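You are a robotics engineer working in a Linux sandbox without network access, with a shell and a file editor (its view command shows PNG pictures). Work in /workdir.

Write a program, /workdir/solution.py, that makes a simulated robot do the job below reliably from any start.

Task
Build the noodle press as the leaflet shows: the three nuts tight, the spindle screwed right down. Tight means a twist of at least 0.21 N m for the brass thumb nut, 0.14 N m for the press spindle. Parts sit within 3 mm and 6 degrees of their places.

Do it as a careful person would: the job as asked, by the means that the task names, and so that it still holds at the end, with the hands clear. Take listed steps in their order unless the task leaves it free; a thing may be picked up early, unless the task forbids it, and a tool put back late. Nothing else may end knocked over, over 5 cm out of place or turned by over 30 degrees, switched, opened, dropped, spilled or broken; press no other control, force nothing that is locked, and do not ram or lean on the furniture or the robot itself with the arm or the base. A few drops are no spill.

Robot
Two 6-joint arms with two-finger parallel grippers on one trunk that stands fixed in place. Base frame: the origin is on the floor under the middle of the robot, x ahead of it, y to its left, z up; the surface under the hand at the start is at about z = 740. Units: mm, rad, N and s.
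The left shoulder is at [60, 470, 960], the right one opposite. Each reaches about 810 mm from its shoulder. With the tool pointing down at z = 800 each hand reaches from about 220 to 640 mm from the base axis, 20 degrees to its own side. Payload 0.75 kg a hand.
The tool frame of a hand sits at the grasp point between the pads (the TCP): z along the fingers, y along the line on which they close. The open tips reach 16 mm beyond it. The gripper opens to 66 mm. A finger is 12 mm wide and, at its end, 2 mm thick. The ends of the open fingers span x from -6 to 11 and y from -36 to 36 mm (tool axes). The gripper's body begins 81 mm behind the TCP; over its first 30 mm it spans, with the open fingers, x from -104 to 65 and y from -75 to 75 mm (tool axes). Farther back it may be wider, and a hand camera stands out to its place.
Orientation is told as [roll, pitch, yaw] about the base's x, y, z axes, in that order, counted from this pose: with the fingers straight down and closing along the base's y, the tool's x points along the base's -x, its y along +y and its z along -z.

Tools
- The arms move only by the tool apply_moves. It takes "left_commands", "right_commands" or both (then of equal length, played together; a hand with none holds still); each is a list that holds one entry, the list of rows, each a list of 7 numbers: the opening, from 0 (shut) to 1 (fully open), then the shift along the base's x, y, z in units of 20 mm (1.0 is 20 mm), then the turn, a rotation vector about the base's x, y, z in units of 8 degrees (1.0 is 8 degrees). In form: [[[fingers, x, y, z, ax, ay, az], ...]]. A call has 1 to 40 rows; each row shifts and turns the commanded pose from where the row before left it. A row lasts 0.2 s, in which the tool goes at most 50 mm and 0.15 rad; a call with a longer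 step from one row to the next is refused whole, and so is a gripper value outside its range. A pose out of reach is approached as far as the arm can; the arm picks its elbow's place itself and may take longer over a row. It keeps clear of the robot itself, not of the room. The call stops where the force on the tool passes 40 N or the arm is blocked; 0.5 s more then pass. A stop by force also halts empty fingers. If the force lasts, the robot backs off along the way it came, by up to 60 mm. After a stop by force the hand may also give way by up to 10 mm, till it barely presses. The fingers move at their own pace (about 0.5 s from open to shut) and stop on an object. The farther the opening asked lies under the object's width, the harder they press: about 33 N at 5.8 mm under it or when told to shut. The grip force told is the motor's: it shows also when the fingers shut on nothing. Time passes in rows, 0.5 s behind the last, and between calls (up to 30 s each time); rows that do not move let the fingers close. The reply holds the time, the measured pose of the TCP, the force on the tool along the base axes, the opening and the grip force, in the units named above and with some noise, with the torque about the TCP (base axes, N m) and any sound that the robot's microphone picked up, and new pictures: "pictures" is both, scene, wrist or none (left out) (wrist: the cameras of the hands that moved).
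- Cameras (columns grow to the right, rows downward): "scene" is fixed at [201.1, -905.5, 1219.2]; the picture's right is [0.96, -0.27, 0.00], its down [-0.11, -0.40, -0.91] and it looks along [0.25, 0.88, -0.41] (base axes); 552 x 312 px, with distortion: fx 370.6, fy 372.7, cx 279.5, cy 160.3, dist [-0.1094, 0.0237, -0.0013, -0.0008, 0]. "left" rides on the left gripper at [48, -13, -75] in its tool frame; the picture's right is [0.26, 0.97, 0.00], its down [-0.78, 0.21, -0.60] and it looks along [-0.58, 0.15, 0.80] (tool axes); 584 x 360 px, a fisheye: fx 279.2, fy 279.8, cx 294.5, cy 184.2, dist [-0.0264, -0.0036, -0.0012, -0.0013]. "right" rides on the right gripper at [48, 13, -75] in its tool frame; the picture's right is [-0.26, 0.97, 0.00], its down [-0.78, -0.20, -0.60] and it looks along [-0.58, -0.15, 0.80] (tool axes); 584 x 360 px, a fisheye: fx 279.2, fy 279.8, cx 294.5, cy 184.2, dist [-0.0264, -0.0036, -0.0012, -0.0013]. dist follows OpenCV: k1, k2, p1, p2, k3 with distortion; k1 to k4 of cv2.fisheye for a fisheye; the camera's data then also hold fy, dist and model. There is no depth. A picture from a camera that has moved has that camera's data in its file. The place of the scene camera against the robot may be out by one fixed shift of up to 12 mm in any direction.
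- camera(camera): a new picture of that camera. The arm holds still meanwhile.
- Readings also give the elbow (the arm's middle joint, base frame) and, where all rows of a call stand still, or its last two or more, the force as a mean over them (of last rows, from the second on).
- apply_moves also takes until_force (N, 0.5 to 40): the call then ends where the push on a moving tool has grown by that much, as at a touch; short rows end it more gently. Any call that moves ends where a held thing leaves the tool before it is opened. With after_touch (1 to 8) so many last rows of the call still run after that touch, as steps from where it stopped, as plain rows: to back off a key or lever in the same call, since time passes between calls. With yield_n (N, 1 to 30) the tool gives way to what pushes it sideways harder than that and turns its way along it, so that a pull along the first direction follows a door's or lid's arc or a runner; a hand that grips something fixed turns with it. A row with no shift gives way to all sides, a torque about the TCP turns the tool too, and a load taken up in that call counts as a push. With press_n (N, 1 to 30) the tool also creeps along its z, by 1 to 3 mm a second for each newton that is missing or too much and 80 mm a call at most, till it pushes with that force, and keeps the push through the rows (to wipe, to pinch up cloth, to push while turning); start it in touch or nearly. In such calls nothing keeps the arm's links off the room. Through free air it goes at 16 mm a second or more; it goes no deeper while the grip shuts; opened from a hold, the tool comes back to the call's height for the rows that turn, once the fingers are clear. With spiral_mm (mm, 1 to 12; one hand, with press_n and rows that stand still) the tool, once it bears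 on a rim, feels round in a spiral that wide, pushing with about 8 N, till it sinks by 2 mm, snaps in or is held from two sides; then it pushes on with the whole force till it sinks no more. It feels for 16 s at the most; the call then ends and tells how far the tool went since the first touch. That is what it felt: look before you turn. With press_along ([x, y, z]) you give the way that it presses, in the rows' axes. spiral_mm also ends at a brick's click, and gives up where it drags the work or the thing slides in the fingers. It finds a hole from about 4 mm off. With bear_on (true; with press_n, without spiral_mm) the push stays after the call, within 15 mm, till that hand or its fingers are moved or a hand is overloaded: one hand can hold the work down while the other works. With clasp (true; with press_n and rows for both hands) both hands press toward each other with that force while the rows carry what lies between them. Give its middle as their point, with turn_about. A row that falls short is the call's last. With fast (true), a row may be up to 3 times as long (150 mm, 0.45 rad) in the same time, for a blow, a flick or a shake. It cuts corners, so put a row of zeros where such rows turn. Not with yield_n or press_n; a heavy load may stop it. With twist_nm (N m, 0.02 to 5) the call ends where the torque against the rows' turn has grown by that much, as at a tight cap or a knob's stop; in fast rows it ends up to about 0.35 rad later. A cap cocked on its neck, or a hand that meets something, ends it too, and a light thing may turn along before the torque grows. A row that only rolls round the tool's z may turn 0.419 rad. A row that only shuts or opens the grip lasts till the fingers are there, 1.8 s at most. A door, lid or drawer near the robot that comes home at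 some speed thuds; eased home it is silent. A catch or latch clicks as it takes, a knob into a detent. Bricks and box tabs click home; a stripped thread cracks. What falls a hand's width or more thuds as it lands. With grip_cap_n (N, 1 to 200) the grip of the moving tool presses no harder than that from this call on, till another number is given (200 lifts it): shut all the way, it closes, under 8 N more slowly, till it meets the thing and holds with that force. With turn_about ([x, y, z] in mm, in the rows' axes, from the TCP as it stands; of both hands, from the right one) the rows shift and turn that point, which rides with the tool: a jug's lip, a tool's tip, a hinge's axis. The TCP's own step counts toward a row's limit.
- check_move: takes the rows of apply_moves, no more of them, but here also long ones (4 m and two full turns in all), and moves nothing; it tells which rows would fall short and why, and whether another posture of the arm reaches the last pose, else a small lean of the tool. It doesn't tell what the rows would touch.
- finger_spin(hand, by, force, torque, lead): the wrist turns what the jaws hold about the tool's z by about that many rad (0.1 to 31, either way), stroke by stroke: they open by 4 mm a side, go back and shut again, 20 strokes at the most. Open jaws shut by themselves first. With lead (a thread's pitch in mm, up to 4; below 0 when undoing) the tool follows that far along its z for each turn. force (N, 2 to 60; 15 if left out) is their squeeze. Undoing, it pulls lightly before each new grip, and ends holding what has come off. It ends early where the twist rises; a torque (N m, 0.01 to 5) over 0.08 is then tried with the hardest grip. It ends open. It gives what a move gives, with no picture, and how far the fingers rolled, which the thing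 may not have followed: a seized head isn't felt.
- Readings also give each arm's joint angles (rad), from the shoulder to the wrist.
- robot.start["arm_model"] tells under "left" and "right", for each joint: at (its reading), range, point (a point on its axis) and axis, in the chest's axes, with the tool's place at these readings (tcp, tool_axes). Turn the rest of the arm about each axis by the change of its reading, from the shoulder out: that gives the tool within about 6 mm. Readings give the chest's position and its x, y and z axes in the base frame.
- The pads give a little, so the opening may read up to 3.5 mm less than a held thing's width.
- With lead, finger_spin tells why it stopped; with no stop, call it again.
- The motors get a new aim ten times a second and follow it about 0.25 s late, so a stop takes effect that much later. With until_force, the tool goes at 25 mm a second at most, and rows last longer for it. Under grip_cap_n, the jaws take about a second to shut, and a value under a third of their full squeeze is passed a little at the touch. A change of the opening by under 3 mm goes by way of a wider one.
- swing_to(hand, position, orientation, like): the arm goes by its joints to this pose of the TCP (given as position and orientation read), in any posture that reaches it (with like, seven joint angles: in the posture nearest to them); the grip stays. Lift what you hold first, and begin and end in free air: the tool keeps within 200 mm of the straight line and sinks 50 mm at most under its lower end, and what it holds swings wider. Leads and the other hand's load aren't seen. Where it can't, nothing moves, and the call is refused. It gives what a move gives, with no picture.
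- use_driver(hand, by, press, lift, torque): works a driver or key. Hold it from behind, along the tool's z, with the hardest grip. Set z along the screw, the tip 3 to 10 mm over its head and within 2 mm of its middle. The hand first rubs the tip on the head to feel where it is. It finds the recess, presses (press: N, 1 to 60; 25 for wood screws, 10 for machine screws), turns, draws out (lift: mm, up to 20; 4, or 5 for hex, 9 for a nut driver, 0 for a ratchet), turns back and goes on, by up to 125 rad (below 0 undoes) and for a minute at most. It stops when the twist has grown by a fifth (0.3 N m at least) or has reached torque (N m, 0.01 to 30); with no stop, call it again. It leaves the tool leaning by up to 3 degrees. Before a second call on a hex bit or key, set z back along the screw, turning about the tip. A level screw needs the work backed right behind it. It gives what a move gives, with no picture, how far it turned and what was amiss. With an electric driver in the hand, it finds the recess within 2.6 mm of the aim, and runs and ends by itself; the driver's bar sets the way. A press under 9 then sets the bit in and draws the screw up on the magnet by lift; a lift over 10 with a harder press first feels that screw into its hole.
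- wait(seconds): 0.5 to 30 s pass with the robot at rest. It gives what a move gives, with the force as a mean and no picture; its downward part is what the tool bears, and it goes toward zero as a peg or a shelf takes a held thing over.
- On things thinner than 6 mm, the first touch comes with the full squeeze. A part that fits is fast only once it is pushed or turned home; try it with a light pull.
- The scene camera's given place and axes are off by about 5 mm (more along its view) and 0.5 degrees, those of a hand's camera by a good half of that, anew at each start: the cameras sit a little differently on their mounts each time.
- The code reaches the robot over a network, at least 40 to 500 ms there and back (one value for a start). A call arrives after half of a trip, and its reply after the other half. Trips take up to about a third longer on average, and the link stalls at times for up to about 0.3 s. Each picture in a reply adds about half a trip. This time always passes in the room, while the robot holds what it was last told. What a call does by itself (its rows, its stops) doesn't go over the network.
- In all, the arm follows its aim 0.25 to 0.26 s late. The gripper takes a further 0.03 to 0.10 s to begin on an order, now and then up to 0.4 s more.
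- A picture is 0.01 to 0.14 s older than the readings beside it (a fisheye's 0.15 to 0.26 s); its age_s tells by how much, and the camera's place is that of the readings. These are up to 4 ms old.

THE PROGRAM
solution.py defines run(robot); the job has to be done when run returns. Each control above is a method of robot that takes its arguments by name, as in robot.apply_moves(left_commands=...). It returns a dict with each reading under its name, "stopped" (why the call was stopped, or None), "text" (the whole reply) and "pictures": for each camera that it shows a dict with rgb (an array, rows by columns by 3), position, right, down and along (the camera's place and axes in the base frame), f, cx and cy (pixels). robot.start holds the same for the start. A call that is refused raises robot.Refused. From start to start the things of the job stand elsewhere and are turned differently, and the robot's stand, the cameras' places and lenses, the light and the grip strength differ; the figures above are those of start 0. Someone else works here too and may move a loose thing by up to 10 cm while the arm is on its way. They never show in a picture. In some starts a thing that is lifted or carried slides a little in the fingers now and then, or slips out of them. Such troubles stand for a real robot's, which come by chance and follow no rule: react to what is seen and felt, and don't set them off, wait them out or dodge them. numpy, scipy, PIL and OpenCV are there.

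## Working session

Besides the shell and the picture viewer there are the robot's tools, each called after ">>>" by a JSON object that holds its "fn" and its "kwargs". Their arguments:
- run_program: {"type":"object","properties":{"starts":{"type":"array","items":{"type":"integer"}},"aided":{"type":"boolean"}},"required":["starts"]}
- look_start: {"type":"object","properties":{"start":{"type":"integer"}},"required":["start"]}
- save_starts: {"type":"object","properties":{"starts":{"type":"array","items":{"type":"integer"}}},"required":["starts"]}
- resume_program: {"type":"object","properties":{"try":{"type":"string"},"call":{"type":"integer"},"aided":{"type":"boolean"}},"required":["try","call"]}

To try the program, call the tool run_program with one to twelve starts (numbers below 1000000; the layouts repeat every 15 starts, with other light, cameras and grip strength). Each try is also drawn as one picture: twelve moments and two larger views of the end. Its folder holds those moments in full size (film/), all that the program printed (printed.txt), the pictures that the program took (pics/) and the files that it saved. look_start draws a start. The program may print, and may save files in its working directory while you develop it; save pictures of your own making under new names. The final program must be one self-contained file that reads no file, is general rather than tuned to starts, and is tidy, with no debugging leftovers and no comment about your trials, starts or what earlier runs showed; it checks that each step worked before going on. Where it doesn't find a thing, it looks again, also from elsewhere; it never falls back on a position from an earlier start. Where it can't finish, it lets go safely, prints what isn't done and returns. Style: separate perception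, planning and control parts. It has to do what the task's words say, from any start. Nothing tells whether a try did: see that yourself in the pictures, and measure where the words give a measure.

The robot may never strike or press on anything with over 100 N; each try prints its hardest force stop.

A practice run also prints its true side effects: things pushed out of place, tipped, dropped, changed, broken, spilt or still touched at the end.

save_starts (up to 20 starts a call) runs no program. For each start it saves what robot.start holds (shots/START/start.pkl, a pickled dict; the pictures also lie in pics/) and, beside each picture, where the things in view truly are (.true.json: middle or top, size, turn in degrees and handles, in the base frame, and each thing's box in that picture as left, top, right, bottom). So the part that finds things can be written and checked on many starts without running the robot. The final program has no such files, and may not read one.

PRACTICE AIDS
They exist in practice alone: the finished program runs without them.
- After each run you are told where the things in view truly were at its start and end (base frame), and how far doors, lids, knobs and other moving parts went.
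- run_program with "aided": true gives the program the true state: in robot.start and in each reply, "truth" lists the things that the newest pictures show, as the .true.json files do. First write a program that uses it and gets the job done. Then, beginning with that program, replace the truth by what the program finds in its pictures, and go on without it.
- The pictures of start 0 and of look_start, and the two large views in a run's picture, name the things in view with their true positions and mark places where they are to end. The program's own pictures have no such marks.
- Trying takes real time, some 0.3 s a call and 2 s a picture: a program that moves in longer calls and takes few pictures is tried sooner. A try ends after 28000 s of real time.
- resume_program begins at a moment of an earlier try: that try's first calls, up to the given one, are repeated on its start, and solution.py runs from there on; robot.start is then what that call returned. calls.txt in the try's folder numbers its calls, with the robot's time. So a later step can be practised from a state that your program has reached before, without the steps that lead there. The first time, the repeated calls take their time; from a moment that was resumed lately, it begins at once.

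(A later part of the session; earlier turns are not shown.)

```bash
cd /workdir; sed -n 251,470p src/40_planning.py; cat src/42_drag.py
```

```text
            return np.inf
        joints = self.calibrations[hand].joints
        low = joints(tool)
        if strain(low) == np.inf:
            return np.inf
        high = joints(above)
        return np.inf if high is None or abs(high - low).max() > 1.5 else max(strain(low), strain(high)) + 2 * (1 + tool[2, 2])

    def blindness(self, hand, part, T, grip):
        """The cost of seeing little of the foot, or a sleeve end on, while the part hovers at T."""
        view = preview(self.calibrations[hand], T @ grip.tool, grip.width)
        marks = carried(self.scene.foot.T, FOOT_MARKS)
        weights = 1 / (1 + (length(marks - T[:3, 3]) / 70) ** 2)
        seen = view.unhidden(marks, [Thing(part.kind, T)])
        end_on = (part.kind in SLEEVES) * ramp(length(unit(view.eye - carried(T, part.kind.middle))[:2]), 0.26, 0.17)
        return 12 * max(0.0, 0.6 - np.average(seen, weights=weights)) ** 2 + 7 * ramp(seen[:len(RIM_MARKS)].mean(), 0.3, 0.0) + 2.5 * end_on

    def takes(self, hand, part, grip):
        options = []
        for T in alike_poses(part.kind, part.T, part.kind.spokes):
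            tool = T @ grip.tool
            uphill = (part.kind is HOLDER) * max(0.0, T[2, :2] @ grip.tool[:2, 3])
            options.append((self.effort(hand, tool, shifted(tool, Z * 40)) + 0.3 * uphill, T))
        return [option for option in options if option[0] < np.inf]

    def judge_take(self, part, grip, T, cloud):
        tool, best = T @ grip.tool, (np.inf, None)
        poses = [shifted(tool, way_out(tool) * rise) for rise in (0, 16, 40)]
        for gap in (11, 6):
            shape = hand_shape(round(min(FULL_OPENING, grip.width + 2 * gap)))
            headroom = shape.headroom(tool, self.scene.boards)
            if headroom > 0.2:
                cost = 0.2 * max(0, 2 - headroom) + tightness(min(shape.clearance(P, cloud) for P in poses))
                if cost < best[0]:
                    cost += tightness(min(shape.clearance(P, part.skin.astype(np.float32)) for P in poses[:2]), 9.0)
                    best = min(best, (cost, Take(T, min(FULL_OPENING, grip.width + 2 * gap))), key=lambda pair: pair[0])
        return best

    def puts(self, hand, kind, grip, step, seats):
        """Ways to bring a grip to the seats, a dict of poses."""
        rise = LOOKING_GAP + (step.entry if step is SET_DOWN else max(step.entry, ROD_TOP)) - step.rest
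        slant = 2.5 * (math.acos(min(1.0, -grip.tool[2, 2])) / 0.63) ** 3 * (step.kind in (*SLEEVES, NUT))
        options = []
        for key, seat_pose in seats.items():
            for T in alike_poses(kind, seat_pose, seat_spokes(step))[:seat_spokes(step) or 24]:
                tool = T @ grip.tool
                options.append((self.effort(hand, tool, shifted(tool, Z * rise)) + slant, (T, key)))
        return [option for option in options if option[0] < np.inf]

    def judge_put(self, hand, part, grip, step, T, key, cloud):
        tool, shape = T @ grip.tool, hand_shape(round(min(FULL_OPENING, grip.width + 2 * RELEASE_GAP)))
        room = min(shape.clearance(shifted(tool, Z * (step.drop + rise)), cloud) for rise in (15, 35, 65, 100))
        if step is SET_DOWN:
            cost = tightness(part_shape(part.kind).clearance(T, cloud, 30.0) - 8, 22.0) + 1e9 * (shape.headroom(tool, self.scene.boards) < 0.2)
        else:
            cost = self.blindness(hand, part, shifted(T, Z * (step.entry + LOOKING_GAP - step.rest)), grip)
        best = (np.inf, None)
        for drop in range(step.drop, -1, -5):
            room = min(room, shape.clearance(shifted(tool, Z * drop), cloud))
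            if room < 1.5:
                break
            best = min(best, (cost + tightness(room, 9.0) + 0.03 * drop, Put(T, drop, key)), key=lambda pair: pair[0])
        return best

    def put(self, hand, part, grip, step, seats):
        """The best way to bring a part in a given grip to one of the seats."""
        cloud = self.scene.cloud(without=[part])
        return cheapest(self.puts(hand, part.kind, grip, step, seats), lambda option: self.judge_put(hand, part, grip, step, *option, cloud))

    def covered(self, part, ignore):
        """Whether another loose part lies over this one."""
        others = [other.skin for other in self.scene.loose if other is not part and other not in ignore]
        cloud = np.vstack(others + [ROBOT_STAND.skin]).astype(np.float32)
        return any(part_shape(part.kind).clearance(shifted(part.T, Z * rise), cloud) < -3.0 for rise in range(8, 130, 4))

    def carry(self, part, step, seats, bound=DEAREST, ignore=()):
        """The best way to take a part to one of the seats in one grip."""
        if self.covered(part, ignore):
            return np.inf, None
        cloud = self.scene.cloud(without=[part, *ignore])
        near = [cloud[length(cloud[:, :2] - p[:2]) < 340] for p in (part.middle, np.mean([T[:3, 3] for T in seats.values()], 0))]
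        options = []
        for hand, grip in itertools.product(HANDS, GRIPS[part.kind]):
            takes = self.takes(hand, part, grip) if length(part.middle - SHOULDER[hand]) < 830 else ()
            puts = self.puts(hand, part.kind, grip, step, seats) if takes else ()
            if puts:
                least = min(cost for cost, _ in takes) + min(cost for cost, _ in puts)
                doubt = 1.2 * self.failures[part.kind, hand, grip.lean]
                options.append((grip.cost + doubt + least, (hand, grip, takes, puts, least)))

        def judge(option):
            hand, grip, takes, puts, least = option
            taking, take = cheapest(takes, lambda T: self.judge_take(part, grip, T, near[0]), bound)
            putting, put = cheapest(puts, lambda choice: self.judge_put(hand, part, grip, step, *choice, near[1]), bound - taking)
            return taking + putting - least, Carry(hand, part, grip, take, put, step)

        return cheapest(options, judge, bound)

    def free_spots(self, part, hands, keep_clear=(), count=4, lying=False, ignore=()):
        """Spots, best first, at which a part can be set on flat ground within reach of the hands; each is a dict of poses."""
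        scene, kind = self.scene, part.kind
        radius = kind.reach if lying else kind.radius
        base = min(radius, 42.0)
        points = Plan(10, scene.low + (base + 25, 120), scene.high - 120).at(0).reshape(-1, 3)
        flat = on_boards(scene.boards, points, -base - 4) | ~on_boards(scene.boards, points, radius + 8)
        obstacles = np.vstack([scene.cloud(without=[part, *ignore])[:, :2], *keep_clear])
        room = cKDTree(obstacles).query(points[:, :2])[0] - (base + radius) / 2
        cost = np.where(flat & (room > 16), (np.maximum(0, 65 - room) / 28) ** 2, np.inf) + length(points - scene.foot.middle * [1, 1, 0]) / 400
        for hand in hands:
            distance = length(points[:, :2] - SHOULDER[hand][:2])
            cost += (np.maximum(0, distance - 520) / 70) ** 2 + (np.maximum(0, 330 - distance) / 40) ** 2
        tilt, spots = math.radians(min(kind.rests, key=lambda rest: abs(rest - 90))), []
        while len(spots) < count and cost.min() < 25:
            best = points[cost.argmin()]
            yaws = heading(best - SHOULDER[hands[0]]) + np.arange(6) * TURN / 6
            poses = [resting(kind, rot_z(yaw) @ rot_y(-tilt)) for yaw in yaws] if lying else [np.eye(4)]
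            spots.append({key: shifted(T, best + Z * ground_under(scene.boards, best)) for key, T in enumerate(poses)})
            cost[length(points - best) < 45] = np.inf
        return spots

    def move_aside(self, parts, keep_clear):
        """A carry that takes one of the parts to free ground; one that does not stand may be laid on its side."""
        user = nearest_hand(self.scene.foot.middle)
        options = [(rank / 2 + 4 * lying + (hand != user), (part, spot))
                   for part in parts for lying in {False, tilt_of(part.T) > 0.7} for hand in HANDS
                   for rank, spot in enumerate(self.free_spots(part, [hand], [keep_clear], 3, lying))]
        return cheapest(options, lambda option: self.carry(option[0], SET_DOWN, option[1]))[1]

    def way_to(self, part, step, seats, ignore=()):
        """The cost of getting a part to a seat, and the first carry: straight there, or to a spot for a new grip."""
        best = self.carry(part, step, seats, ignore=ignore)
        surcharge = 3.0 + 6.0 * (part.kind is SPINDLE)
        if best[0] > surcharge + 2:
            for spot in self.free_spots(part, [nearest_hand(part.middle), nearest_hand(self.scene.foot.middle)], ignore=ignore):
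                first, carry = self.carry(part, SET_DOWN, spot, min(DEAREST, best[0] - surcharge), ignore)
                if carry:
                    moved = Thing(part.kind, carry.put.T)
                    second = self.carry(moved, step, seats, min(DEAREST, best[0] - surcharge - first), [part, *ignore])[0]
                    best = min(best, (first + second + surcharge, carry), key=lambda pair: pair[0])
        return best

    def make_room(self, part, step, seats):
        """A carry that moves away a neighbour of a part, or of the spot where it would get a new grip."""
        movable = [other for other in self.scene.loose if other is not part and other.kind is not SPINDLE]
        wish = self.way_to(part, step, seats, movable)[1]
        if wish is None:
            return None
        places = [wish.put.T[:2, 3]] * (wish.step is SET_DOWN) + [part.middle[:2]]
        ground = np.vstack([place + grid(span(75, 15), span(75, 15)) for place in places])
        gaps = [(length(other.skin[:, :2] - place).min() - part.kind.radius, other) for other in movable for place in places]
        carries = (self.move_aside([other], ground) for gap, other in sorted(gaps, key=lambda pair: pair[0]) if gap < 90)
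        return next(filter(None, carries), None)

    def spot_for_load(self, hand, part, grip):
        """A pose on free ground for a part that is already held."""
        around = self.scene.foot.middle[:2] + np.vstack([circle(60) * radius for radius in (60, 120, 170)])[:, :2]
        spots = [spot for lying in (False, True) for spot in self.free_spots(part, [hand], [around], 4, lying)]
        as_held = [resting(part.kind, rot_z(yaw) @ part.T[:3, :3]) for yaw in (0, 0.7, -0.7)]
        spots += [{key: shifted(T, spot[0][:3, 3]) for key, T in enumerate(as_held)} for spot in spots[:4]]
        put = cheapest(enumerate(spots), lambda spot: self.put(hand, part, grip, SET_DOWN, spot))[1]
        if put is None:
            raise Setback("no place to set the %s down" % part.kind.name)
        return put.T

    def turning_pose(self, part, thread, hands=HANDS):
        """The hand and the upright tool pose at which a stroke on a nut or the spindle begins."""
        options = []
        for hand, T in itertools.product(hands, alike_poses(SPINDLE, part.T, part.kind.spokes)):
            tool = pose(swing(T[:3, 2], Z) @ T[:3, :3] @ rot_z(np.pi / 2) @ TOOL_DOWN, carried(T, Z * thread.tcp))
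            q, above = (self.calibrations[hand].joints(shifted(tool, Z * rise)) for rise in (0, 32))
            if q is not None and above is not None and above[2] > 0.3 and SIDE[hand] * q[5] < ROLL_LIMIT:
                options.append((-SIDE[hand] * q[5] - 8 * q[2], hand, tool))
        if not options:
            raise Setback("the %s lies out of reach" % part.kind.name)
        return min(options, key=lambda option: option[0])[1:]

    def check_room(self, hand, part, grip, step, T):
        """Makes sure that the hand still fits over the press after its load has swung."""
        if self.judge_put(hand, part, grip, step, T, 0, self.scene.cloud(without=[part]))[1] is None:
            raise Setback("the %s has swung too far in the fingers" % part.kind.name)

    def next_seats(self):
        """The step and the pose of each seat that is to be filled next."""
        open_steps = [step for step in STEPS if self.open_seats(step)]
        return [(step, T) for step in open_steps[:1] for T in self.open_seats(step).values()]

    def likely_places(self):
        """Where on the foot the next parts may sit or have stuck: their kind, seat and heights above it."""
        back = inverse(self.scene.foot.T)
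        return [(step.kind, back @ T, np.arange(-6, min(step.entry - step.rest, 80) + 7, 14)) for step, T in self.next_seats()]

    def open_seats(self, step):
        """The poses of the step's seats that are still empty, by their number."""
        seats = {key: self.seat_pose(step, key) for key in range(len(step.seats))}
        return {key: T for key, T in seats.items() if not any(length(p.T[:2, 3] - T[:2, 3]) < 30 for p in self.scene.mounted(step.kind))}

    def seat_pose(self, step, key):
        foot = self.scene.foot
        T = foot.T @ pose(p=step.seats[key][:3, 3] + Z * step.rest)
        for guide in self.scene.mounted(step.guide):
            T = shifted(T, (guide.middle - carried(foot.T, Z * (guide.middle - foot.T[:3, 3])[2])) * [1, 1, 0])
        return T

    def next_carry(self, step):
        """The carry that gets on best with a step; a part that has stuck or fallen on the press goes first."""
        seats, parts = self.open_seats(step), [part for part in self.scene.loose if part.kind is step.kind]
        parts = [part for part in parts if length((part.middle - self.scene.foot.middle)[:2]) < FOOT_RADIUS] or parts
        options = [(0.0, part) for part in parts]
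        cost, carry = cheapest(options, lambda part: self.carry(part, step, seats), 3.0)
        if carry is None:
            cost, carry = cheapest(options, lambda part: self.way_to(part, step, seats))
        for part in parts:
            ground = part.middle[:2] + grid(span(90, 15), span(90, 15))
            carry = carry or self.make_room(part, step, seats) or self.move_aside([part], ground)
        if carry is None:
            raise Setback("no way to take the %s to its place" % step.kind.name)
        return carry


# ======================================================================================
# Planning: drawing the foot near enough for an upright hand to turn the nuts and the spindle
# ======================================================================================

NUT_REACH, SPINDLE_REACH = 570.0, 559.0
FOOT_GYRATION, DRAG_LAG = 60.0, 50.0
Drag = collections.namedtuple("Drag", "hand rod tool shift track")


def overreach(centres, yaws, margin=0.0):
    """How far beyond an upright hand's reach the worst of the nuts and the spindle is, for poses of the foot."""
    def distance(points):
        return np.min([length(points - SHOULDER[hand][:2]) for hand in HANDS], 0)

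    angles = np.add.outer([heading(spoke[:3, 0]) for spoke in SPOKES], yaws)
    rods = centres + ROD_CIRCLE * np.stack([np.cos(angles), np.sin(angles)], -1)
    return np.maximum(0, np.maximum(distance(rods).max(0) - NUT_REACH, distance(centres) - SPINDLE_REACH) + margin)


def trailed(centre, pin, shifts, count=12):
    """The tracks of the foot's centre, and how far it turns, when a rod is moved by each of the shifts."""
    angles, tracks = np.full(len(shifts), heading(pin - centre)), []
    for done in np.arange(1, count + 1) / count:
        angles = angles + ROD_CIRCLE * (np.cos(angles) * shifts[:, 1] - np.sin(angles) * shifts[:, 0]) / count / (ROD_CIRCLE ** 2 + FOOT_GYRATION ** 2)
        tracks.append(pin + done * shifts - ROD_CIRCLE * np.stack([np.cos(angles), np.sin(angles)], 1))
    return np.stack(tracks, 1), angles - heading(pin - centre)


def board_gap(boards, points):
    local = [abs(carried(inverse(board.T), points @ np.eye(2, 3))[..., :2]) - BOARD_HALF for board in boards]
    return np.min([length(np.maximum(p, 0)) for p in local], 0)


def next_drag(planner, farthest=np.inf):
    """The pull at a rod that brings the foot best within reach; None if it is, and no farther than that from either arm."""
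    scene = planner.scene
    centre, yaw = scene.foot.T[:2, 3], heading(scene.foot.T[:3, 0])
    if overreach(centre, yaw) == 0 and all(length(centre - SHOULDER[hand][:2]) < farthest for hand in HANDS):
        return None
    shifts, options = grid(np.arange(-200, 41, 8), span(96, 8)), []
    for index, rod in enumerate(RODS):
        tracks, turns = trailed(centre, (scene.foot.T @ rod)[:2, 3], shifts)
        ends, gaps = tracks[:, -1], board_gap(scene.boards, tracks) - FOOT_RADIUS
        cost = 0.25 * overreach(ends, yaw + turns, 10.0) + 0.01 * length(shifts)
        cost += sum((np.maximum(0, length(ends - SHOULDER[hand][:2]) - 560) / 80) ** 2 for hand in HANDS)
        cost += 0.5 * np.maximum(0, min(12, board_gap(scene.boards, centre) - FOOT_RADIUS) - gaps.min(1))
        cost += 0.2 * np.maximum(0, scene.low[0] + FOOT_RADIUS + 20 - ends[:, 0])
        options += [(cost[i], (index, np.r_[shifts[i], 0], np.vstack([centre, tracks[i]]))) for i in np.argsort(cost)[:12]]
    cloud = scene.cloud(without=scene.loose)

    def judge(option):
        index, shift, track = option
        pin = scene.foot.T @ RODS[index]
        stack = [part.skin for part in scene.foot.riders if part.kind is not NUT]
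        tips = max([TABLE_Z + 85] + [points[length(points[:, :2] - pin[:2, 3]) < 16, 2].max(initial=0) + 4 for points in stack])
        holds = []
        for hand, grip, T in itertools.product(HANDS, grips_at((0, 0, 0), Y, 8, [6], leans=LEANS[:7]), alike_poses(CUP, upright(pin, tips), 0)):
            tool = T @ grip.tool
            cost = planner.effort(hand, tool, shifted(tool, Z * (TABLE_Z + ROD_TOP + 20 - tips))) + 1.5 * (1 - (unit(shift) @ tool[:3, 1]) ** 2)
            if cost < np.inf:
                holds.append((cost + planner.effort(hand, shifted(tool, shift + DRAG_LAG * unit(shift)), shifted(tool, shift + Z * 90)), (hand, tool)))
        return cheapest(holds, lambda hold: (tightness(hand_shape(50).clearance(hold[1], cloud)), Drag(hold[0], index, hold[1], shift, track)))

    drag = cheapest(options, judge)[1]
    if drag is None:
        raise Setback("no way to draw the foot nearer")
    return drag


def swept_ground(drag):
    """Points on the ground that the foot passes over."""
    return (drag.track[:, None] + np.vstack([circle(48) * r for r in (FOOT_RADIUS, 60, 25)])[:, :2]).reshape(-1, 2)


def clearing_carry(planner, drag):
    """A carry that takes a loose part out of the foot's way, or None if the way is free."""
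    ground = swept_ground(drag)
    tree = cKDTree(ground)
    blocking = [part for part in planner.scene.loose if tree.query(part.skin[:, :2])[0].min() < 18 and part.skin[:, 2].min() < BOARD_Z - 3]
    if not blocking:
        return None
    carry = planner.move_aside(blocking, ground)
    if carry is None:
        raise Setback("no way to clear the foot's way")
    return carry
```

```bash
cd /workdir; cat src/50_control.py
```

```text
# ======================================================================================
# Control: rows for soft arms
# ======================================================================================

FRICTION_LAG = np.array([5, 10, 8.5, 2.5, 2.5, 5.5]) * 1e-3
DITHER = np.outer([2, -2, 1.5, -1.5, 1, -1, 0], FRICTION_LAG * [1, 1, -1, 1, -1, 1])
ROW_TURN, ROW_SHIFT, ROW_ROLL, ROWS_PER_CALL = 0.14, 46.0, 0.41, 40


def sag(q):
    """How far the joints hang below their command under the arm's own weight."""
    fore = q[1] + q[2]
    hand = math.sin(fore) * math.cos(q[4]) + math.cos(fore) * math.sin(q[4]) * math.cos(q[3])
    elbow = 5.0 * math.sin(fore) + 0.9 * hand
    return np.array([0, 8.4 * math.sin(q[1] + ELBOW_BEND) + elbow, elbow, 0, 0, 0]) * 2e-3


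def eased(count):
    t = np.arange(1, count + 1) / count
    return t if count < 3 else 0.4 * t + 0.3 * (1 - np.cos(np.pi * t))


class Arm:
    """One arm. `goal` is where its joints are meant to be, `q` where they were read, `twist` the torque against driving a screw."""

    def __init__(self, robot, hand):
        self.robot, self.hand = robot, hand
        self.calibration = Calibration(hand, robot.start)
        self.opening, self.load, self.in_hand, self.parked = FULL_OPENING, None, None, False
        self.read(robot.start)
        self.rebase()

    def read(self, reply):
        self.q = joint_reading(reply, self.hand)
        self.width = reply[self.hand + "_gripper_width"]
        self.twist = -float(np.dot(reply[self.hand + "_wrist_torque"], pose_reading(reply, self.hand)[:3, 2]))

    def rebase(self, limp=False):
        """Takes up the command where a stop has left it."""
        self.goal, self.trim = self.q, np.zeros(6)
        self.command = forward(self.hand, self.q if limp else self.q - sag(self.q))[2]
        self.sent = self.goal, self.command

    def rewind(self):
        """Forgets rows that were made but never sent."""
        self.goal, self.command = self.sent

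    @property
    def tool(self):
        return self.calibration.tool(self.q)

    @property
    def aim(self):
        return self.calibration.tool(self.goal)

    @property
    def roll(self):
        """The last joint's goal, which falls as a screw is driven home."""
        return SIDE[self.hand] * self.goal[5]

    @property
    def outwards(self):
        """The level directions away from the shoulder and across that, and the upward one."""
        return rot_z(heading(self.aim[:3, 3] - SHOULDER[self.hand])).T

    @property
    def miss(self):
        return twist_between(self.aim, self.tool)

    def reaches(self, tool):
        return self.calibration.joints(tool) is not None

    def row(self, twist=np.zeros(6)):
        self.command = nudged(self.command, twist)
        return np.r_[self.opening / FULL_OPENING, twist[3:] / 20, np.degrees(twist[:3]) / 8].tolist()

    def rows_toward(self, q):
        """Rows to the command that holds the joints at q; it is kept in reach, since the robot would cut it short."""
        trimmed = backward(self.hand, nudged(forward(self.hand, q - sag(q))[2], self.trim))
        twist = twist_between(self.command, forward(self.hand, np.clip(q if trimmed is None else trimmed, *JOINT_RANGE))[2])
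        count = 1 + int(max(length(twist[:3]) / ROW_TURN, length(twist[3:]) / ROW_SHIFT))
        return [self.row(twist / count) for _ in range(count)]

    def rows_along(self, path):
        """Rows that lead each joint along the path by as much as its friction holds it back."""
        rows = []
        for q in path:
            rows += self.rows_toward(q + FRICTION_LAG * np.clip((q - self.goal) / 0.002, -1, 1))
            self.goal = q
        return rows

    def rows_rest(self):
        """Rows that drop that lead, so that a shake leaves the joints where they are."""
        return self.rows_toward(self.goal)

    def rows_dither(self):
        """Rows that shake the joints free of their friction."""
        return [row for offset in DITHER for row in self.rows_toward(self.goal + offset)] + [self.row()]

    def rows_wiggle(self, radius):
        """Rows that rub the load round while it bears on something, against the outward push that comes with bearing."""
        rows = self.rows_rest()
        centre = self.command[:3, 3] - self.outwards[0] * 0.25 * max(0.0, self.miss[5])
        for t in np.linspace(0, 1, 13)[1:]:
            point = centre + radius * math.sin(np.pi * t) ** 0.6 * rot_z(2 * TURN * t)[:, 0]
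            rows.append(self.row(np.r_[0, 0, 0, point - self.command[:3, 3]]))
        return rows

    def path_through(self, stations):
        """Evenly paced joint angles from the goal through the stations."""
        corners = np.array([self.goal, *stations])
        fine = np.concatenate([np.linspace(a, b, 8, endpoint=False) for a, b in zip(corners, corners[1:])] + [corners[-1:]])
        poses = [forward(self.hand, q)[2] for q in fine]
        steps = np.array([twist_between(a, b) for a, b in zip(poses, poses[1:])])
        time = np.r_[0, np.cumsum(np.maximum(length(steps[:, :3]) / 0.095, length(steps[:, 3:]) / 32) + 1e-6)]
        moments = eased(int(time[-1]) + 1) * time[-1]
        return np.stack([np.interp(moments, time, column) for column in fine.T], 1)

    def path_to(self, target, pace):
        """Joint angles along the straight line to a tool pose."""
        start = self.aim
        twist = twist_between(start, target)
        count = 1 + int(max(length(twist[:3]) / 0.06, length(twist[3:]) / pace))
        path = [self.calibration.joints(nudged(start, twist * t)) for t in eased(count)]
        if any(q is None for q in path):
            raise Setback("a pose lies out of reach")
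        return path

    def rows_line(self, target, pace=16.0):
        return self.rows_along(self.path_to(target, pace))

    def rows_up(self, rise, pace=12.0):
        """Rows that lift the tool straight up, as far as the arm reaches."""
        path = [self.calibration.joints(shifted(self.aim, Z * rise * t)) for t in eased(1 + int(rise / pace))] if rise > 0 else []
        return self.rows_along(itertools.takewhile(lambda q: q is not None and q[2] > 0.3, path))

    def go(self, rows, hold=0):
        """Plays rows that nothing is meant to stop."""
        stopped = play({self: rows + [self.row()] * hold})
        if stopped:
            raise Setback("the %s arm was %s" % (self.hand, stopped))

    def travel(self, rows):
        """Plays rows through free air, where a wide miss tells that the command is not what it was thought to be."""
        self.go(rows, hold=1)
        if length(self.miss[3:]) > 25:
            self.rebase()

    def ease_off(self):
        """Takes back most of a downward push, with no lead that would lift the load."""
        q = self.calibration.joints(shifted(self.aim, Z * (self.miss[5] - 4)))
        if self.miss[5] > 6 and q is not None:
            self.goal = q
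            self.go(self.rows_rest(), hold=1)

    def feel_down(self, farthest):
        """Sinks till the tool or its load meets something."""
        count = 1 + int(farthest / 5)
        play({self: [self.row(np.r_[0, 0, 0, -Z * farthest / count]) for _ in range(count)]}, until_force=12)
        self.rebase(limp=True)

    def settle(self, rows=(), tolerance=0.6, rounds=3):
        """Plays the rows, then trims the command till the readings meet the goal."""
        rows = list(rows)
        for _ in range(rounds):
            self.go(rows + self.rows_dither())
            miss, rows = self.miss, []
            aside = miss[3:] + (np.cross(miss[:3], self.tool[:3, :3] @ self.in_hand[:3, 3]) if self.load else 0)
            if length(aside[:2]) < tolerance and abs(miss[5]) < 1.5 + tolerance and length(miss[:3]) < 0.012 * tolerance:
                break
            limit = np.repeat([0.05, 12.0], 3)
            self.trim = np.clip(self.trim - miss * [0.8, 0.8, 0.8, 1, 1, 0.7], -limit, limit)

    def nestle(self, rounds):
        """Settles where the fingers may touch something, and forgets the trim that this took."""
        trim = self.trim
        self.settle(tolerance=1.4, rounds=rounds)
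        self.trim = trim

    def set_opening(self, opening):
        self.opening = min(max(opening, 0.0), FULL_OPENING)
        self.go([self.row()])

    def close_on(self, width):
        """Shuts the fingers, and tells whether they hold something of that width."""
        self.set_opening(0)
        return self.holds(width)

    def holds(self, width):
        return max(1.0, width - 4.5) < self.width < width + 3.0

    def rows_roll(self, angle, pace=ROW_ROLL):
        """Rows that turn the last joint alone; a positive angle drives a screw home."""
        count = 1 + int(abs(angle) / pace)
        self.goal = self.goal + [0, 0, 0, 0, 0, -SIDE[self.hand] * angle]
        return [self.row(np.r_[self.command[:3, 2] * angle / count, 0, 0, 0]) for _ in range(count)]

    def look(self):
        picture = self.robot.camera(camera=self.hand)["pictures"][self.hand]
        return View(picture, self.calibration, self.q, self.width)


def play(rows, **options):
    """Sends the rows of one or both arms; returns why they were stopped, or None."""
    robot, count = next(iter(rows)).robot, max(len(r) for r in rows.values())
    rows = {arm: r + [arm.row()] * (count - len(r)) for arm, r in rows.items()}
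    for first in range(0, count, ROWS_PER_CALL):
        commands = {arm.hand + "_commands": [r[first:first + ROWS_PER_CALL]] for arm, r in rows.items()}
        try:
            reply = robot.apply_moves(**commands, **options)
        except robot.Refused as refusal:
            reply = {**robot.wait(seconds=0.5), "stopped": "refused: %s" % refusal}
        stopped = reply["stopped"] or ("led out of its reach" if "out of reach" in reply["text"] else None)
        for arm in rows:
            arm.read(reply)
            arm.sent = arm.goal, arm.command
            if stopped:
                arm.rebase(limp="now the measured one" in stopped)
        if stopped:
            return stopped
    return None
```

```bash
cd /workdir; sed -n 1,260p src/60_job.py
```

```text
# ======================================================================================
# The job
# ======================================================================================

# Places from which the left hand looks at the table, as x, y, z, lean and roll; the right hand's are their mirror images.
STATIONS = [(500, 560, 980, 0.1, 1.4), (420, 560, 980, -0.15, 2.0), (520, 400, 980, 0.35, 2.7), (430, 300, 1000, 0.0, 1.4),
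            (290, 390, 1000, -0.15, 0.0), (560, 210, 990, 0.45, -2.7), (400, 10, 990, 0.45, -2.7), (390, 130, 1000, 0.0, -1.4),
            (270, 170, 1000, -0.15, 0.0)]
PARKED = (330, 420, 1030, 0.0, 0.0)
PATIENCE = 22
# The places at which a part is tried in its seat, as steps away from the shoulder and sideways; a push drifts outward.
PECKS = np.array(sorted(grid(span(4, 2), span(3.4, 1.7), [0]), key=length)[:13]) - 0.5 * X

# The heights are those of the part's underside above the table when it is home, and of the TCP above that underside.
# A stroke ends where the twist has grown by `stop`; `tight` is the twist that the task asks for.
Thread = collections.namedtuple("Thread", "pitch home tcp width opening period lift stop tight")
THREADS = {NUT: Thread(1.25, 135.0, 21.0, 28.0, 48.0, 0.1, 8.0, 0.19, 0.21),
           SPINDLE: Thread(1.5, 122.0, 58.0, 21.8, 38.0, np.pi, 29.0, 0.145, 0.14)}
AIMED_TWIST, TWIST_DOUBT = 0.32, 0.06


def station_pose(hand, x, y, z, lean, roll):
    return outward(hand, np.array([x, y * SIDE[hand], z], float), lean, roll * SIDE[hand])


class Job:
    def __init__(self, robot):
        self.arms = {hand: Arm(robot, hand) for hand in HANDS}
        self.scene = self.planner = self.focus = None
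        self.tight, self.surveys, self.drags, self.burdened = [], 0, 0, 0

    # ---------------------------------------------------------------- getting about

    def rows_to(self, arm, tool):
        """Rows that take a hand to a pose by a clear way, once the other arm is out of it."""
        end = arm.calibration.joints(tool)
        if end is None:
            raise Setback("a pose lies out of reach")
        rows, arm.parked = [], False
        for q in route(self.scene, arm.calibration, arm.goal, end, max(arm.opening, arm.width), arm.load, arm.in_hand):
            rows += arm.rows_along(arm.path_through([q])) if abs(q - arm.goal).max() > 1e-6 else []
        return rows

    def park(self, arm):
        if not arm.parked:
            arm.travel(self.rows_to(arm, station_pose(arm.hand, *PARKED)))
            arm.parked = True

    def call_up(self, hand, opening):
        """Gives the table over to one arm, and opens its fingers."""
        self.park(self.arms[HANDS[hand == HANDS[0]]])
        arm = self.arms[hand]
        arm.opening = opening
        return arm

    def withdraw(self, arm, opening, part):
        """Lets go of a part and draws the fingers off it."""
        arm.set_opening(opening)
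        arm.load = None
        arm.go(arm.rows_line(hover_over(arm.aim, part), pace=10), hold=2)

    # ---------------------------------------------------------------- looking

    def tour(self):
        """Views of the whole table from both hands, each time from slightly other places."""
        if self.scene:
            for arm in self.arms.values():
                self.park(arm)
        other = np.array([25 * math.sin(2.1 * self.surveys), 30 * math.sin(4 * self.surveys), 0, 0, 0])
        self.surveys += 1
        views = []
        for pair in zip(STATIONS, STATIONS[::-1]):
            rows = {}
            for arm, station in zip(self.arms.values(), pair):
                arm.opening, arm.parked = FULL_OPENING, False
                q = backward(arm.hand, station_pose(arm.hand, *(station + other)))
                rows[arm] = arm.rows_along(arm.path_through([q])) + [arm.row()]
            if play(rows):
                raise Setback("the arms were stopped while looking round")
            views += [arm.look() for arm in rows]
        return views

    def glance(self, point):
        """A few views of one place from the nearest hand."""
        arm = self.call_up(nearest_hand(point), FULL_OPENING)

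        def remoteness(station):
            view = preview(arm.calibration, station_pose(arm.hand, *station), FULL_OPENING)
            shown = view.shows(view.project(point + circle(6) * 15)).mean()
            return length(point - view.eye) / max(0.05, unit(point - view.eye) @ view.pose[:3, 2]) ** 3 / (shown + 0.1)

        views = []
        for station in sorted(sorted(STATIONS, key=remoteness)[:4], key=lambda station: station[4]):
            arm.travel(self.rows_to(arm, station_pose(arm.hand, *station)))
            views.append(arm.look())
        return views

    def survey(self):
        if self.scene is None:
            self.scene = Scene(self.tour())
            self.planner = Planner(self.scene, {hand: arm.calibration for hand, arm in self.arms.items()})
        else:
            self.scene.review(self.tour(), self.planner.likely_places())

    def find_foot_in(self, view):
        scene = self.scene
        if scene.track_foot([view]) < FAINTLY_SEEN and len(view.edges(scene.foot, scene.things)[0]) > 80:
            raise Setback("the press foot is not where it was")

    # ---------------------------------------------------------------- taking and putting

    def take(self, arm, carry):
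        part, grip = carry.part, carry.grip
        part.T, self.focus = carry.take.T, carry.part.middle
        arm.settle(self.rows_to(arm, hover_over(part.T @ grip.tool, part)), rounds=1)
        for _ in range(3):
            before = part.middle
            score = self.scene.track_part([arm.look()], part)
            if score < FAINTLY_SEEN:
                self.scene.loose.remove(part)
            if score < CLEARLY_SEEN or part.T[:3, 2] @ carry.take.T[:3, 2] < 0:
                raise Setback("the %s does not lie as it did" % part.kind.name)
            arm.settle(arm.rows_line(hover_over(part.T @ grip.tool, part)), tolerance=1.2, rounds=2)
            if length(part.middle - before) < 5:
                break
        arm.go(arm.rows_line(shifted(part.T @ grip.tool, -Z), pace=8), hold=3)
        if length(arm.miss[3:5]) > 2.5 or arm.miss[5] > 2.5:
            arm.nestle(2)
        if part.kind is HOLDER:
            arm.go(arm.rows_line(shifted(arm.aim, -Z * 3.5), pace=2), hold=1)
        if not arm.close_on(grip.width):
            self.withdraw(arm, carry.take.opening, part)
            raise Setback("the fingers missed the %s" % part.kind.name)
        arm.load, arm.in_hand = part, inverse(grip.tool)

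    def rows_lift(self, arm):
        """Rows that lift the load off any peg; first it is drawn out from under the holder, or levelled so as not to jam on the rods."""
        T, kind, rows = arm.aim @ arm.in_hand, arm.load.kind, []
        outward = (carried(T, kind.middle) - self.scene.foot.middle) * [1, 1, 0]
        on_press, beyond = length(outward) < FOOT_RADIUS - 10, FOOT_RADIUS + kind.reach - length(outward)
        if self.scene.mounted(HOLDER) and T[2, 3] < BOARD_Z + 30 and beyond > 0:
            rows, on_press = arm.rows_up(12) + arm.rows_line(shifted(arm.aim, unit(outward) * beyond)), False
            T = arm.aim @ arm.in_hand
        elif on_press and kind in SNUG_PARTS and 0.03 < tilt_of(T) < 0.35 and arm.reaches(levelled(kind, T) @ inverse(arm.in_hand)):
            T = levelled(kind, T)
            rows = arm.rows_line(T @ inverse(arm.in_hand), pace=4)
        return rows + arm.rows_up((TABLE_Z + ROD_TOP + 14 if on_press else BOARD_Z + 36) - carried(T, kind.hull)[:, 2].min())

    def sight_load(self, arm):
        """Looks at the load, and measures how it sits in the fingers; returns the view, and whether it showed the load."""
        view, part = arm.look(), arm.load
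        part.T = view.tool @ arm.in_hand
        seen = self.scene.track_held(view, part, arm.in_hand) > FAINTLY_SEEN
        if seen:
            arm.in_hand = inverse(view.tool) @ part.T
        part.T = view.tool @ arm.in_hand
        return view, seen

    def set_down(self, arm, spot, width):
        """Sets the load on the ground in the pose given."""
        part = arm.load
        arm.settle(self.rows_lift(arm) + self.rows_to(arm, shifted(spot, Z * 24) @ inverse(arm.in_hand)), rounds=1)
        self.focus = spot[:3, 3]
        self.sight_load(arm)
        tool = squared_up(part.T, spot, 0) @ inverse(arm.in_hand)
        arm.settle(arm.rows_line(shifted(tool, Z * 12)), tolerance=1.5, rounds=2)
        arm.go(arm.rows_line(shifted(tool, -Z * 3), pace=4), hold=3)
        if arm.miss[5] > 13:
            raise Setback("the %s does not get down to the ground" % part.kind.name)
        part.T = tool @ arm.in_hand
        self.withdraw(arm, width + 2 * RELEASE_GAP + 4, part)
        if self.scene.track_part([arm.look()], part) < FAINTLY_SEEN:
            raise Setback("the %s did not stay where it was set down" % part.kind.name)

    def over_seat(self, arm, step, key, height):
        """The tool pose that holds the load over its seat, with its underside at that height above the table."""
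        T = squared_up(arm.aim @ arm.in_hand, self.planner.seat_pose(step, key), seat_spokes(step))
        return T @ pose(p=Z * (height - step.rest)) @ inverse(arm.in_hand)

    def sight_seat(self, arm, step, key):
        """Looks at the load and its seat; returns the twist that would bring the one into the other."""
        view, seen = self.sight_load(arm)
        if not seen:
            raise Setback("the %s is not seen in the fingers" % arm.load.kind.name)
        self.find_foot_in(view)
        for guide in self.scene.mounted(step.guide):
            self.scene.track([view], guide, IN_ITS_SEAT, 2.0)
        return twist_between(arm.load.T, squared_up(arm.load.T, self.planner.seat_pose(step, key), seat_spokes(step)))

    def line_up(self, arm, step, key, height):
        """Brings the load over its seat till the picture shows it near."""
        for _ in range(4):
            gap = self.sight_seat(arm, step, key)
            if length(gap[3:5]) < 4.5 and length(gap[:3]) < 0.06:
                return
            if length(gap[:2]) > 0.5:
                raise Setback("the %s has swung too far in the fingers" % arm.load.kind.name)
            arm.settle(arm.rows_line(self.over_seat(arm, step, key, height)), tolerance=1.0, rounds=2)

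    def enter(self, arm, step, key, grip):
        """Gets the load's first millimetres into its seat, trying places round about where it is blocked."""
        aim_off = np.zeros(3)
        for peck in PECKS:
            self.line_up(arm, step, key, step.entry + LOOKING_GAP)
            if tilt_of(arm.in_hand @ grip.tool) > 0.12:
                T = self.over_seat(arm, step, key, step.rest) @ arm.in_hand
                self.planner.check_room(arm.hand, arm.load, Grip(inverse(arm.in_hand), grip.width), step, T)
            aside = aim_off if step.kind is DISH else peck @ arm.outwards
            arm.settle(arm.rows_line(shifted(self.over_seat(arm, step, key, step.entry + 7), aside), pace=6), tolerance=0.6, rounds=4)
            if self.push_in(arm, step, key):
                return
            aim_off = np.clip(aim_off + 0.6 * (self.planner.seat_pose(step, key) - arm.load.T)[:3, 3] * [1, 1, 0], -4, 4)
            arm.go(arm.rows_up(step.probe + LOOKING_GAP, pace=6), hold=2)
        raise Setback("the %s does not go into its place" % step.kind.name)

    def push_in(self, arm, step, key):
        """Pushes the load down, wiggling it while it is caught on the way in; tells whether it has entered."""
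        arm.go(arm.rows_line(shifted(arm.aim, -Z * (7 + step.probe)), pace=3), hold=2)
        for radius in (3.5, 5.0, 6.0):
            if arm.miss[5] > 4.5 and step.kind is not DISH:
                arm.go(arm.rows_wiggle(radius), hold=2)
            self.sight_seat(arm, step, key)
            depths = entry_depths(step, arm.load.T, self.planner.seat_pose(step, key))
            if depths.min() > 3.0 or depths.max() < 1.3 or arm.miss[5] < 4.5:
                break
        return depths.min() > 3.0

    def lower(self, arm, step, key, drop):
        """Slides the load down its guide, a stretch at a time, as far as it goes with a light push."""
        first, last = step.entry - step.probe, step.rest + (drop or -2.5)
        for height in np.linspace(first, last, 2 + int((first - last) / 18))[1:] if step.rest < first else ():
            if step.kind is CUP and height < step.rest + 6:
                arm.settle(arm.rows_line(self.over_seat(arm, step, key, step.rest + 6), pace=9), tolerance=0.8, rounds=2)
            arm.go(arm.rows_line(self.over_seat(arm, step, key, height), pace=9), hold=2)
            for radius in (4.0, 5.5):
                if arm.miss[5] > 7:
                    arm.go(arm.rows_wiggle(radius), hold=2)
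            if arm.miss[5] > 12:
                break
        arm.ease_off()

    def mount(self, arm, step, put, grip):
        """Puts the load into its seat."""
        part, key = arm.load, put.seat
        above = max(step.entry, ROD_TOP) + LOOKING_GAP
        arm.settle(self.rows_lift(arm) + self.rows_to(arm, shifted(put.T, Z * (above - step.rest)) @ inverse(arm.in_hand)), rounds=1)
        self.focus = self.scene.foot.middle
        if step.entry < ROD_TOP:
            self.line_up(arm, step, key, above)
            arm.settle(arm.rows_line(self.over_seat(arm, step, key, step.entry + LOOKING_GAP)), rounds=1)
        self.enter(arm, step, key, grip)
        self.lower(arm, step, key, put.drop)
        part.T = arm.tool @ arm.in_hand
        self.withdraw(arm, grip.width + 2 * RELEASE_GAP, part)
        self.check_seat(arm, part, step, key)

    def check_seat(self, arm, part, step, key):
        view, released = arm.look(), part.T
```

```bash
cd /workdir; sed -n 261,490p src/60_job.py
```

```text
        part.T = squared_up(released, self.planner.seat_pose(step, key), seat_spokes(step))
        self.find_foot_in(view)
        seat = squared_up(released, self.planner.seat_pose(step, key), seat_spokes(step))
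        score = self.scene.track_seated(view, part, seat, max(0, released[2, 3] - seat[2, 3]) + 6)
        if score < FAINTLY_SEEN or not self.adopt(part, step, seat):
            raise Setback("the %s does not sit in its place" % part.kind.name)

    def adopt(self, part, step, seat):
        """Counts a part as mounted if it lies in the seat."""
        if part.kind is not step.kind or not sits(step, part.T, seat):
            return False
        T = squared_up(part.T, seat, seat_spokes(step))
        part.T = shifted(T, (part.T - T)[:3, 3] * [1, 1, 0] * (step.entry < ROD_TOP))
        self.scene.loose.remove(part)
        self.scene.foot.riders.append(part)
        return True

    def carry_out(self, carry):
        """Takes a part and puts it down; the way of holding it counts as a failure till that has worked."""
        way = carry.part.kind, carry.hand, carry.grip.lean
        self.planner.failures[way] += 1
        arm = self.call_up(carry.hand, carry.take.opening)
        self.take(arm, carry)
        if carry.step is SET_DOWN:
            self.set_down(arm, carry.put.T, carry.grip.width)
        else:
            self.mount(arm, carry.step, carry.put, carry.grip)
        self.planner.failures[way] -= 1

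    # ---------------------------------------------------------------- drawing the foot nearer

    def draw_foot(self, drag):
        arm, foot, rod = self.call_up(drag.hand, 40.0), self.scene.foot, RODS[drag.rod]
        self.focus, self.drags = foot.middle, self.drags + 1
        rise = Z * (TABLE_Z + ROD_TOP + 36 - drag.tool[2, 3])
        expected = (foot.T @ rod)[:3, 3]
        arm.settle(self.rows_to(arm, shifted(drag.tool, rise)), rounds=1)
        self.find_foot_in(arm.look())
        pin = (foot.T @ rod)[:3, 3]
        tool = shifted(drag.tool, (pin - expected) * [1, 1, 0])
        arm.settle(arm.rows_line(shifted(tool, rise)), tolerance=1.5, rounds=2)
        arm.go(arm.rows_line(tool), hold=2)
        arm.set_opening(0)
        held = arm.width > 3
        moved = self.pull(arm, tool, drag.shift) if held else np.zeros(3)
        arm.set_opening(40.0)
        arm.go(arm.rows_line(shifted(arm.aim, rise)), hold=2)
        turn = trailed(foot.T[:2, 3], pin[:2], moved[None, :2])[1][0]
        if self.scene.follow_foot(arm.look(), rod, pin + moved, turn) < FAINTLY_SEEN or not held:
            raise Setback("the press foot did not follow the hand")

    def pull(self, arm, tool, shift):
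        """Draws a held rod along, leading it by as much as the soft arm lags; returns how far it came."""
        moved, lag = np.zeros(3), np.zeros(3)
        for _ in range(9):
            if (shift - moved) @ unit(shift) < 5:
                break
            stretch = unit(shift - moved) * min(40.0, length(shift - moved))
            arm.go(arm.rows_line(shifted(tool, moved + stretch + lag), pace=7), hold=2)
            moved, lag = (arm.tool - tool)[:3, 3] * [1, 1, 0], -arm.miss[3:] * [1, 1, 0]
            lag = unit(lag) * min(length(lag), DRAG_LAG)
        arm.go(arm.rows_line(shifted(tool, moved)) + arm.rows_dither())
        return moved

    # ---------------------------------------------------------------- screwing

    def sight_screw(self, arm, part):
        """Looks at a nut or the spindle; returns how far it still is above its home."""
        view, foot, home = arm.look(), self.scene.foot, THREADS[part.kind].home
        self.find_foot_in(view)
        local = inverse(foot.T) @ part.T
        lowest = foot.T @ shifted(local, Z * (home - local[2, 3]))
        if self.scene.track_screw(view, part, lowest) < FAINTLY_SEEN:
            foot.riders.remove(part)
            raise Setback("the %s is not on its thread" % part.kind.name)
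        return (inverse(foot.T) @ part.T)[2, 3] - home

    def screw(self, part):
        """Turns a nut or the spindle home and tightens it."""
        thread = THREADS[part.kind]
        hand, tool = self.planner.turning_pose(part, thread)
        arm = self.call_up(hand, thread.opening)
        self.focus = self.scene.foot.middle
        arm.settle(self.rows_to(arm, hover_over(tool, part)), rounds=1)
        left = self.sight_screw(arm, part)
        for _ in range(3):
            tool = self.planner.turning_pose(part, thread, [hand])[1]
            arm.settle(arm.rows_along(arm.path_through([arm.calibration.joints(hover_over(tool, part))])), tolerance=1.0)
            self.straddle(arm, arm.rows_line(tool, pace=8))
            twist = self.tighten(arm, thread) if self.turn_home(arm, thread, left) else 0.0
            self.withdraw(arm, thread.opening, part)
            left = self.sight_screw(arm, part)
            if left < 3.2 and twist >= thread.tight + TWIST_DOUBT:
                print("A %s is home, tightened with %.2f N m." % (part.kind.name, twist))
                self.tight.append(part)
                return
        self.scene.foot.riders.remove(part)
        self.scene.loose.append(part)
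        raise Setback("the %s does not go home" % part.kind.name)

    def straddle(self, arm, rows):
        """Brings the open fingers round a screw's head."""
        arm.go(rows + [arm.row()] + arm.rows_rest())
        if length(arm.miss[3:5]) > 3.0 or abs(arm.miss[5]) > 2.8:
            arm.nestle(3)

    def turn_home(self, arm, thread, left):
        """Turns stroke by stroke till the twist rises, and tells whether it did; ends with open fingers at a stroke's start."""
        met = False
        while not met and left > -5 and arm.close_on(thread.width):
            first, goal, trim = arm.roll, arm.goal, arm.trim
            stroke = first + ROLL_LIMIT - 0.1
            free = min(stroke, max(0.0, left - 1.5) / thread.pitch * TURN)
            arm.go(arm.rows_line(shifted(arm.aim, -Z * (6.0 if left > 7 else 3.0))))
            rows = (arm.rows_roll(free) if free else []) + (arm.rows_roll(stroke - free, 0.2) if free < stroke else [])
            stopped = play({arm: rows}, twist_nm=thread.stop)
            if stopped and "torque" not in stopped:
                raise Setback("the %s arm was %s" % (arm.hand, stopped))
            met, arm.goal, arm.trim = bool(stopped), np.r_[goal[:5], arm.goal[5]], trim
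            sink = (first - arm.roll) / TURN * thread.pitch
            arm.go(arm.rows_rest())
            arm.set_opening(thread.opening)
            back = (ROLL_LIMIT - 0.1 - arm.roll) // thread.period * thread.period
            lift = thread.lift * (back > 0)
            rows = arm.rows_line(shifted(arm.aim, Z * (lift - min(sink, max(left, 0.0)))), pace=12) + arm.rows_rest() + arm.rows_roll(-back)
            self.straddle(arm, rows + (arm.rows_line(shifted(arm.aim, -Z * lift), pace=12) if lift else []))
            left -= sink
        return met

    def tighten(self, arm, thread):
        """Winds on a little at a time while the grip holds; returns the twist that the screw bore, beyond the wrist's own friction."""
        arm.go(arm.rows_roll(0.06), hold=3)
        friction, twist = max(arm.twist, 0.0), 0.0
        if arm.close_on(thread.width):
            while twist < AIMED_TWIST and arm.roll > 0.3 - ROLL_LIMIT and arm.width > thread.width - 2.8:
                arm.go(arm.rows_roll(np.clip(0.6 * (AIMED_TWIST - twist), 0.04, 0.15), 0.08), hold=3)
                twist = max(twist, arm.twist - friction)
        return twist

    # ---------------------------------------------------------------- the order of things

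    def next_step(self):
        """Does the next piece of the job."""
        scene, planner = self.scene, self.planner
        for step in STEPS:
            seats = planner.open_seats(step)
            slack = [part for part in scene.mounted(step.kind) if step.kind in THREADS and part not in self.tight]
            if seats or slack:
                break
        if scene.missing and self.surveys < 3 or seats and not any(part.kind is step.kind for part in scene.loose):
            self.focus = None
            raise Setback("not found: " + ", ".join(kind.name for kind in scene.missing))
        drag = next_drag(planner, np.inf if self.drags else 720.0)
        carry = clearing_carry(planner, drag) if drag else planner.next_carry(step) if seats else None
        if carry:
            self.carry_out(carry)
        elif drag:
            self.draw_foot(drag)
        else:
            self.screw(slack[0])

    def free_hand(self, arm):
        """Empties a hand after a setback and lifts it clear."""
        part = arm.load
        arm.rewind()
        held = part and arm.width > 1.0
        self.burdened += bool(held)
        if held and self.burdened < 4:
            part.T, width = arm.tool @ arm.in_hand, arm.width
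            self.set_down(arm, self.planner.spot_for_load(arm.hand, part, Grip(inverse(arm.in_hand), width, 0)), width)
        elif not arm.parked:
            if held:
                arm.feel_down(carried(arm.tool @ arm.in_hand, part.kind.hull)[:, 2].min() - TABLE_Z + 5)
            if part:
                self.scene.loose.remove(part)
                arm.load, self.focus = None, arm.tool[:3, 3] * [1, 1, 0] + Z * BOARD_Z
            arm.set_opening(max(arm.opening, arm.width + 10))
            lifted = raised(arm.calibration, arm.goal, 40)
            arm.go(arm.rows_along(arm.path_through([arm.goal if lifted is None else lifted])))

    def recover(self):
        """Empties the hands and looks anew, first at the place of the trouble, then everywhere."""
        if self.scene:
            for arm in self.arms.values():
                self.free_hand(arm)
        focus, self.focus, self.burdened = self.focus, None, 0
        if focus is not None:
            self.scene.review(self.glance(focus), self.planner.likely_places(), focus, 190.0)
        if focus is None or self.scene.missing:
            self.survey()
        for (step, seat), part in itertools.product(self.planner.next_seats(), list(self.scene.loose)):
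            self.adopt(part, step, seat)

    def undone(self):
        mounted = self.scene.foot.riders if self.scene else []
        return ["%s a %s" % (verb, kind.name) for verb, kinds, done in (("place", PARTS, mounted), ("tighten", THREADS, self.tight))
                for kind in kinds for _ in range(kind.count - sum(part.kind is kind for part in done))]

    def run(self):
        """Works on till the job is done, or till it has not got any further for a long while."""
        action, least, patience = self.recover, np.inf, PATIENCE
        while self.undone() and patience:
            try:
                action()
                action = self.next_step
            except Setback as setback:
                print("Setback:", setback)
                action = self.recover
            left = len(self.undone())
            least, patience = min(least, left), PATIENCE if left < least else patience - 1
        self.finish()

    def finish(self):
        """Leaves both hands empty and clear of the press, and tells how the job stands."""
        for arm in self.arms.values() if self.scene else ():
            for attempt in range(5):
                try:
                    if attempt or self.undone():
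                        self.free_hand(arm)
                    self.park(arm)
                    break
                except Setback as setback:
                    print("While clearing the %s hand: %s" % (arm.hand, setback))
        print("Not done: " + "; ".join(self.undone()) if self.undone() else "The noodle press is built.")


def run(robot):
    Job(robot).run()
```

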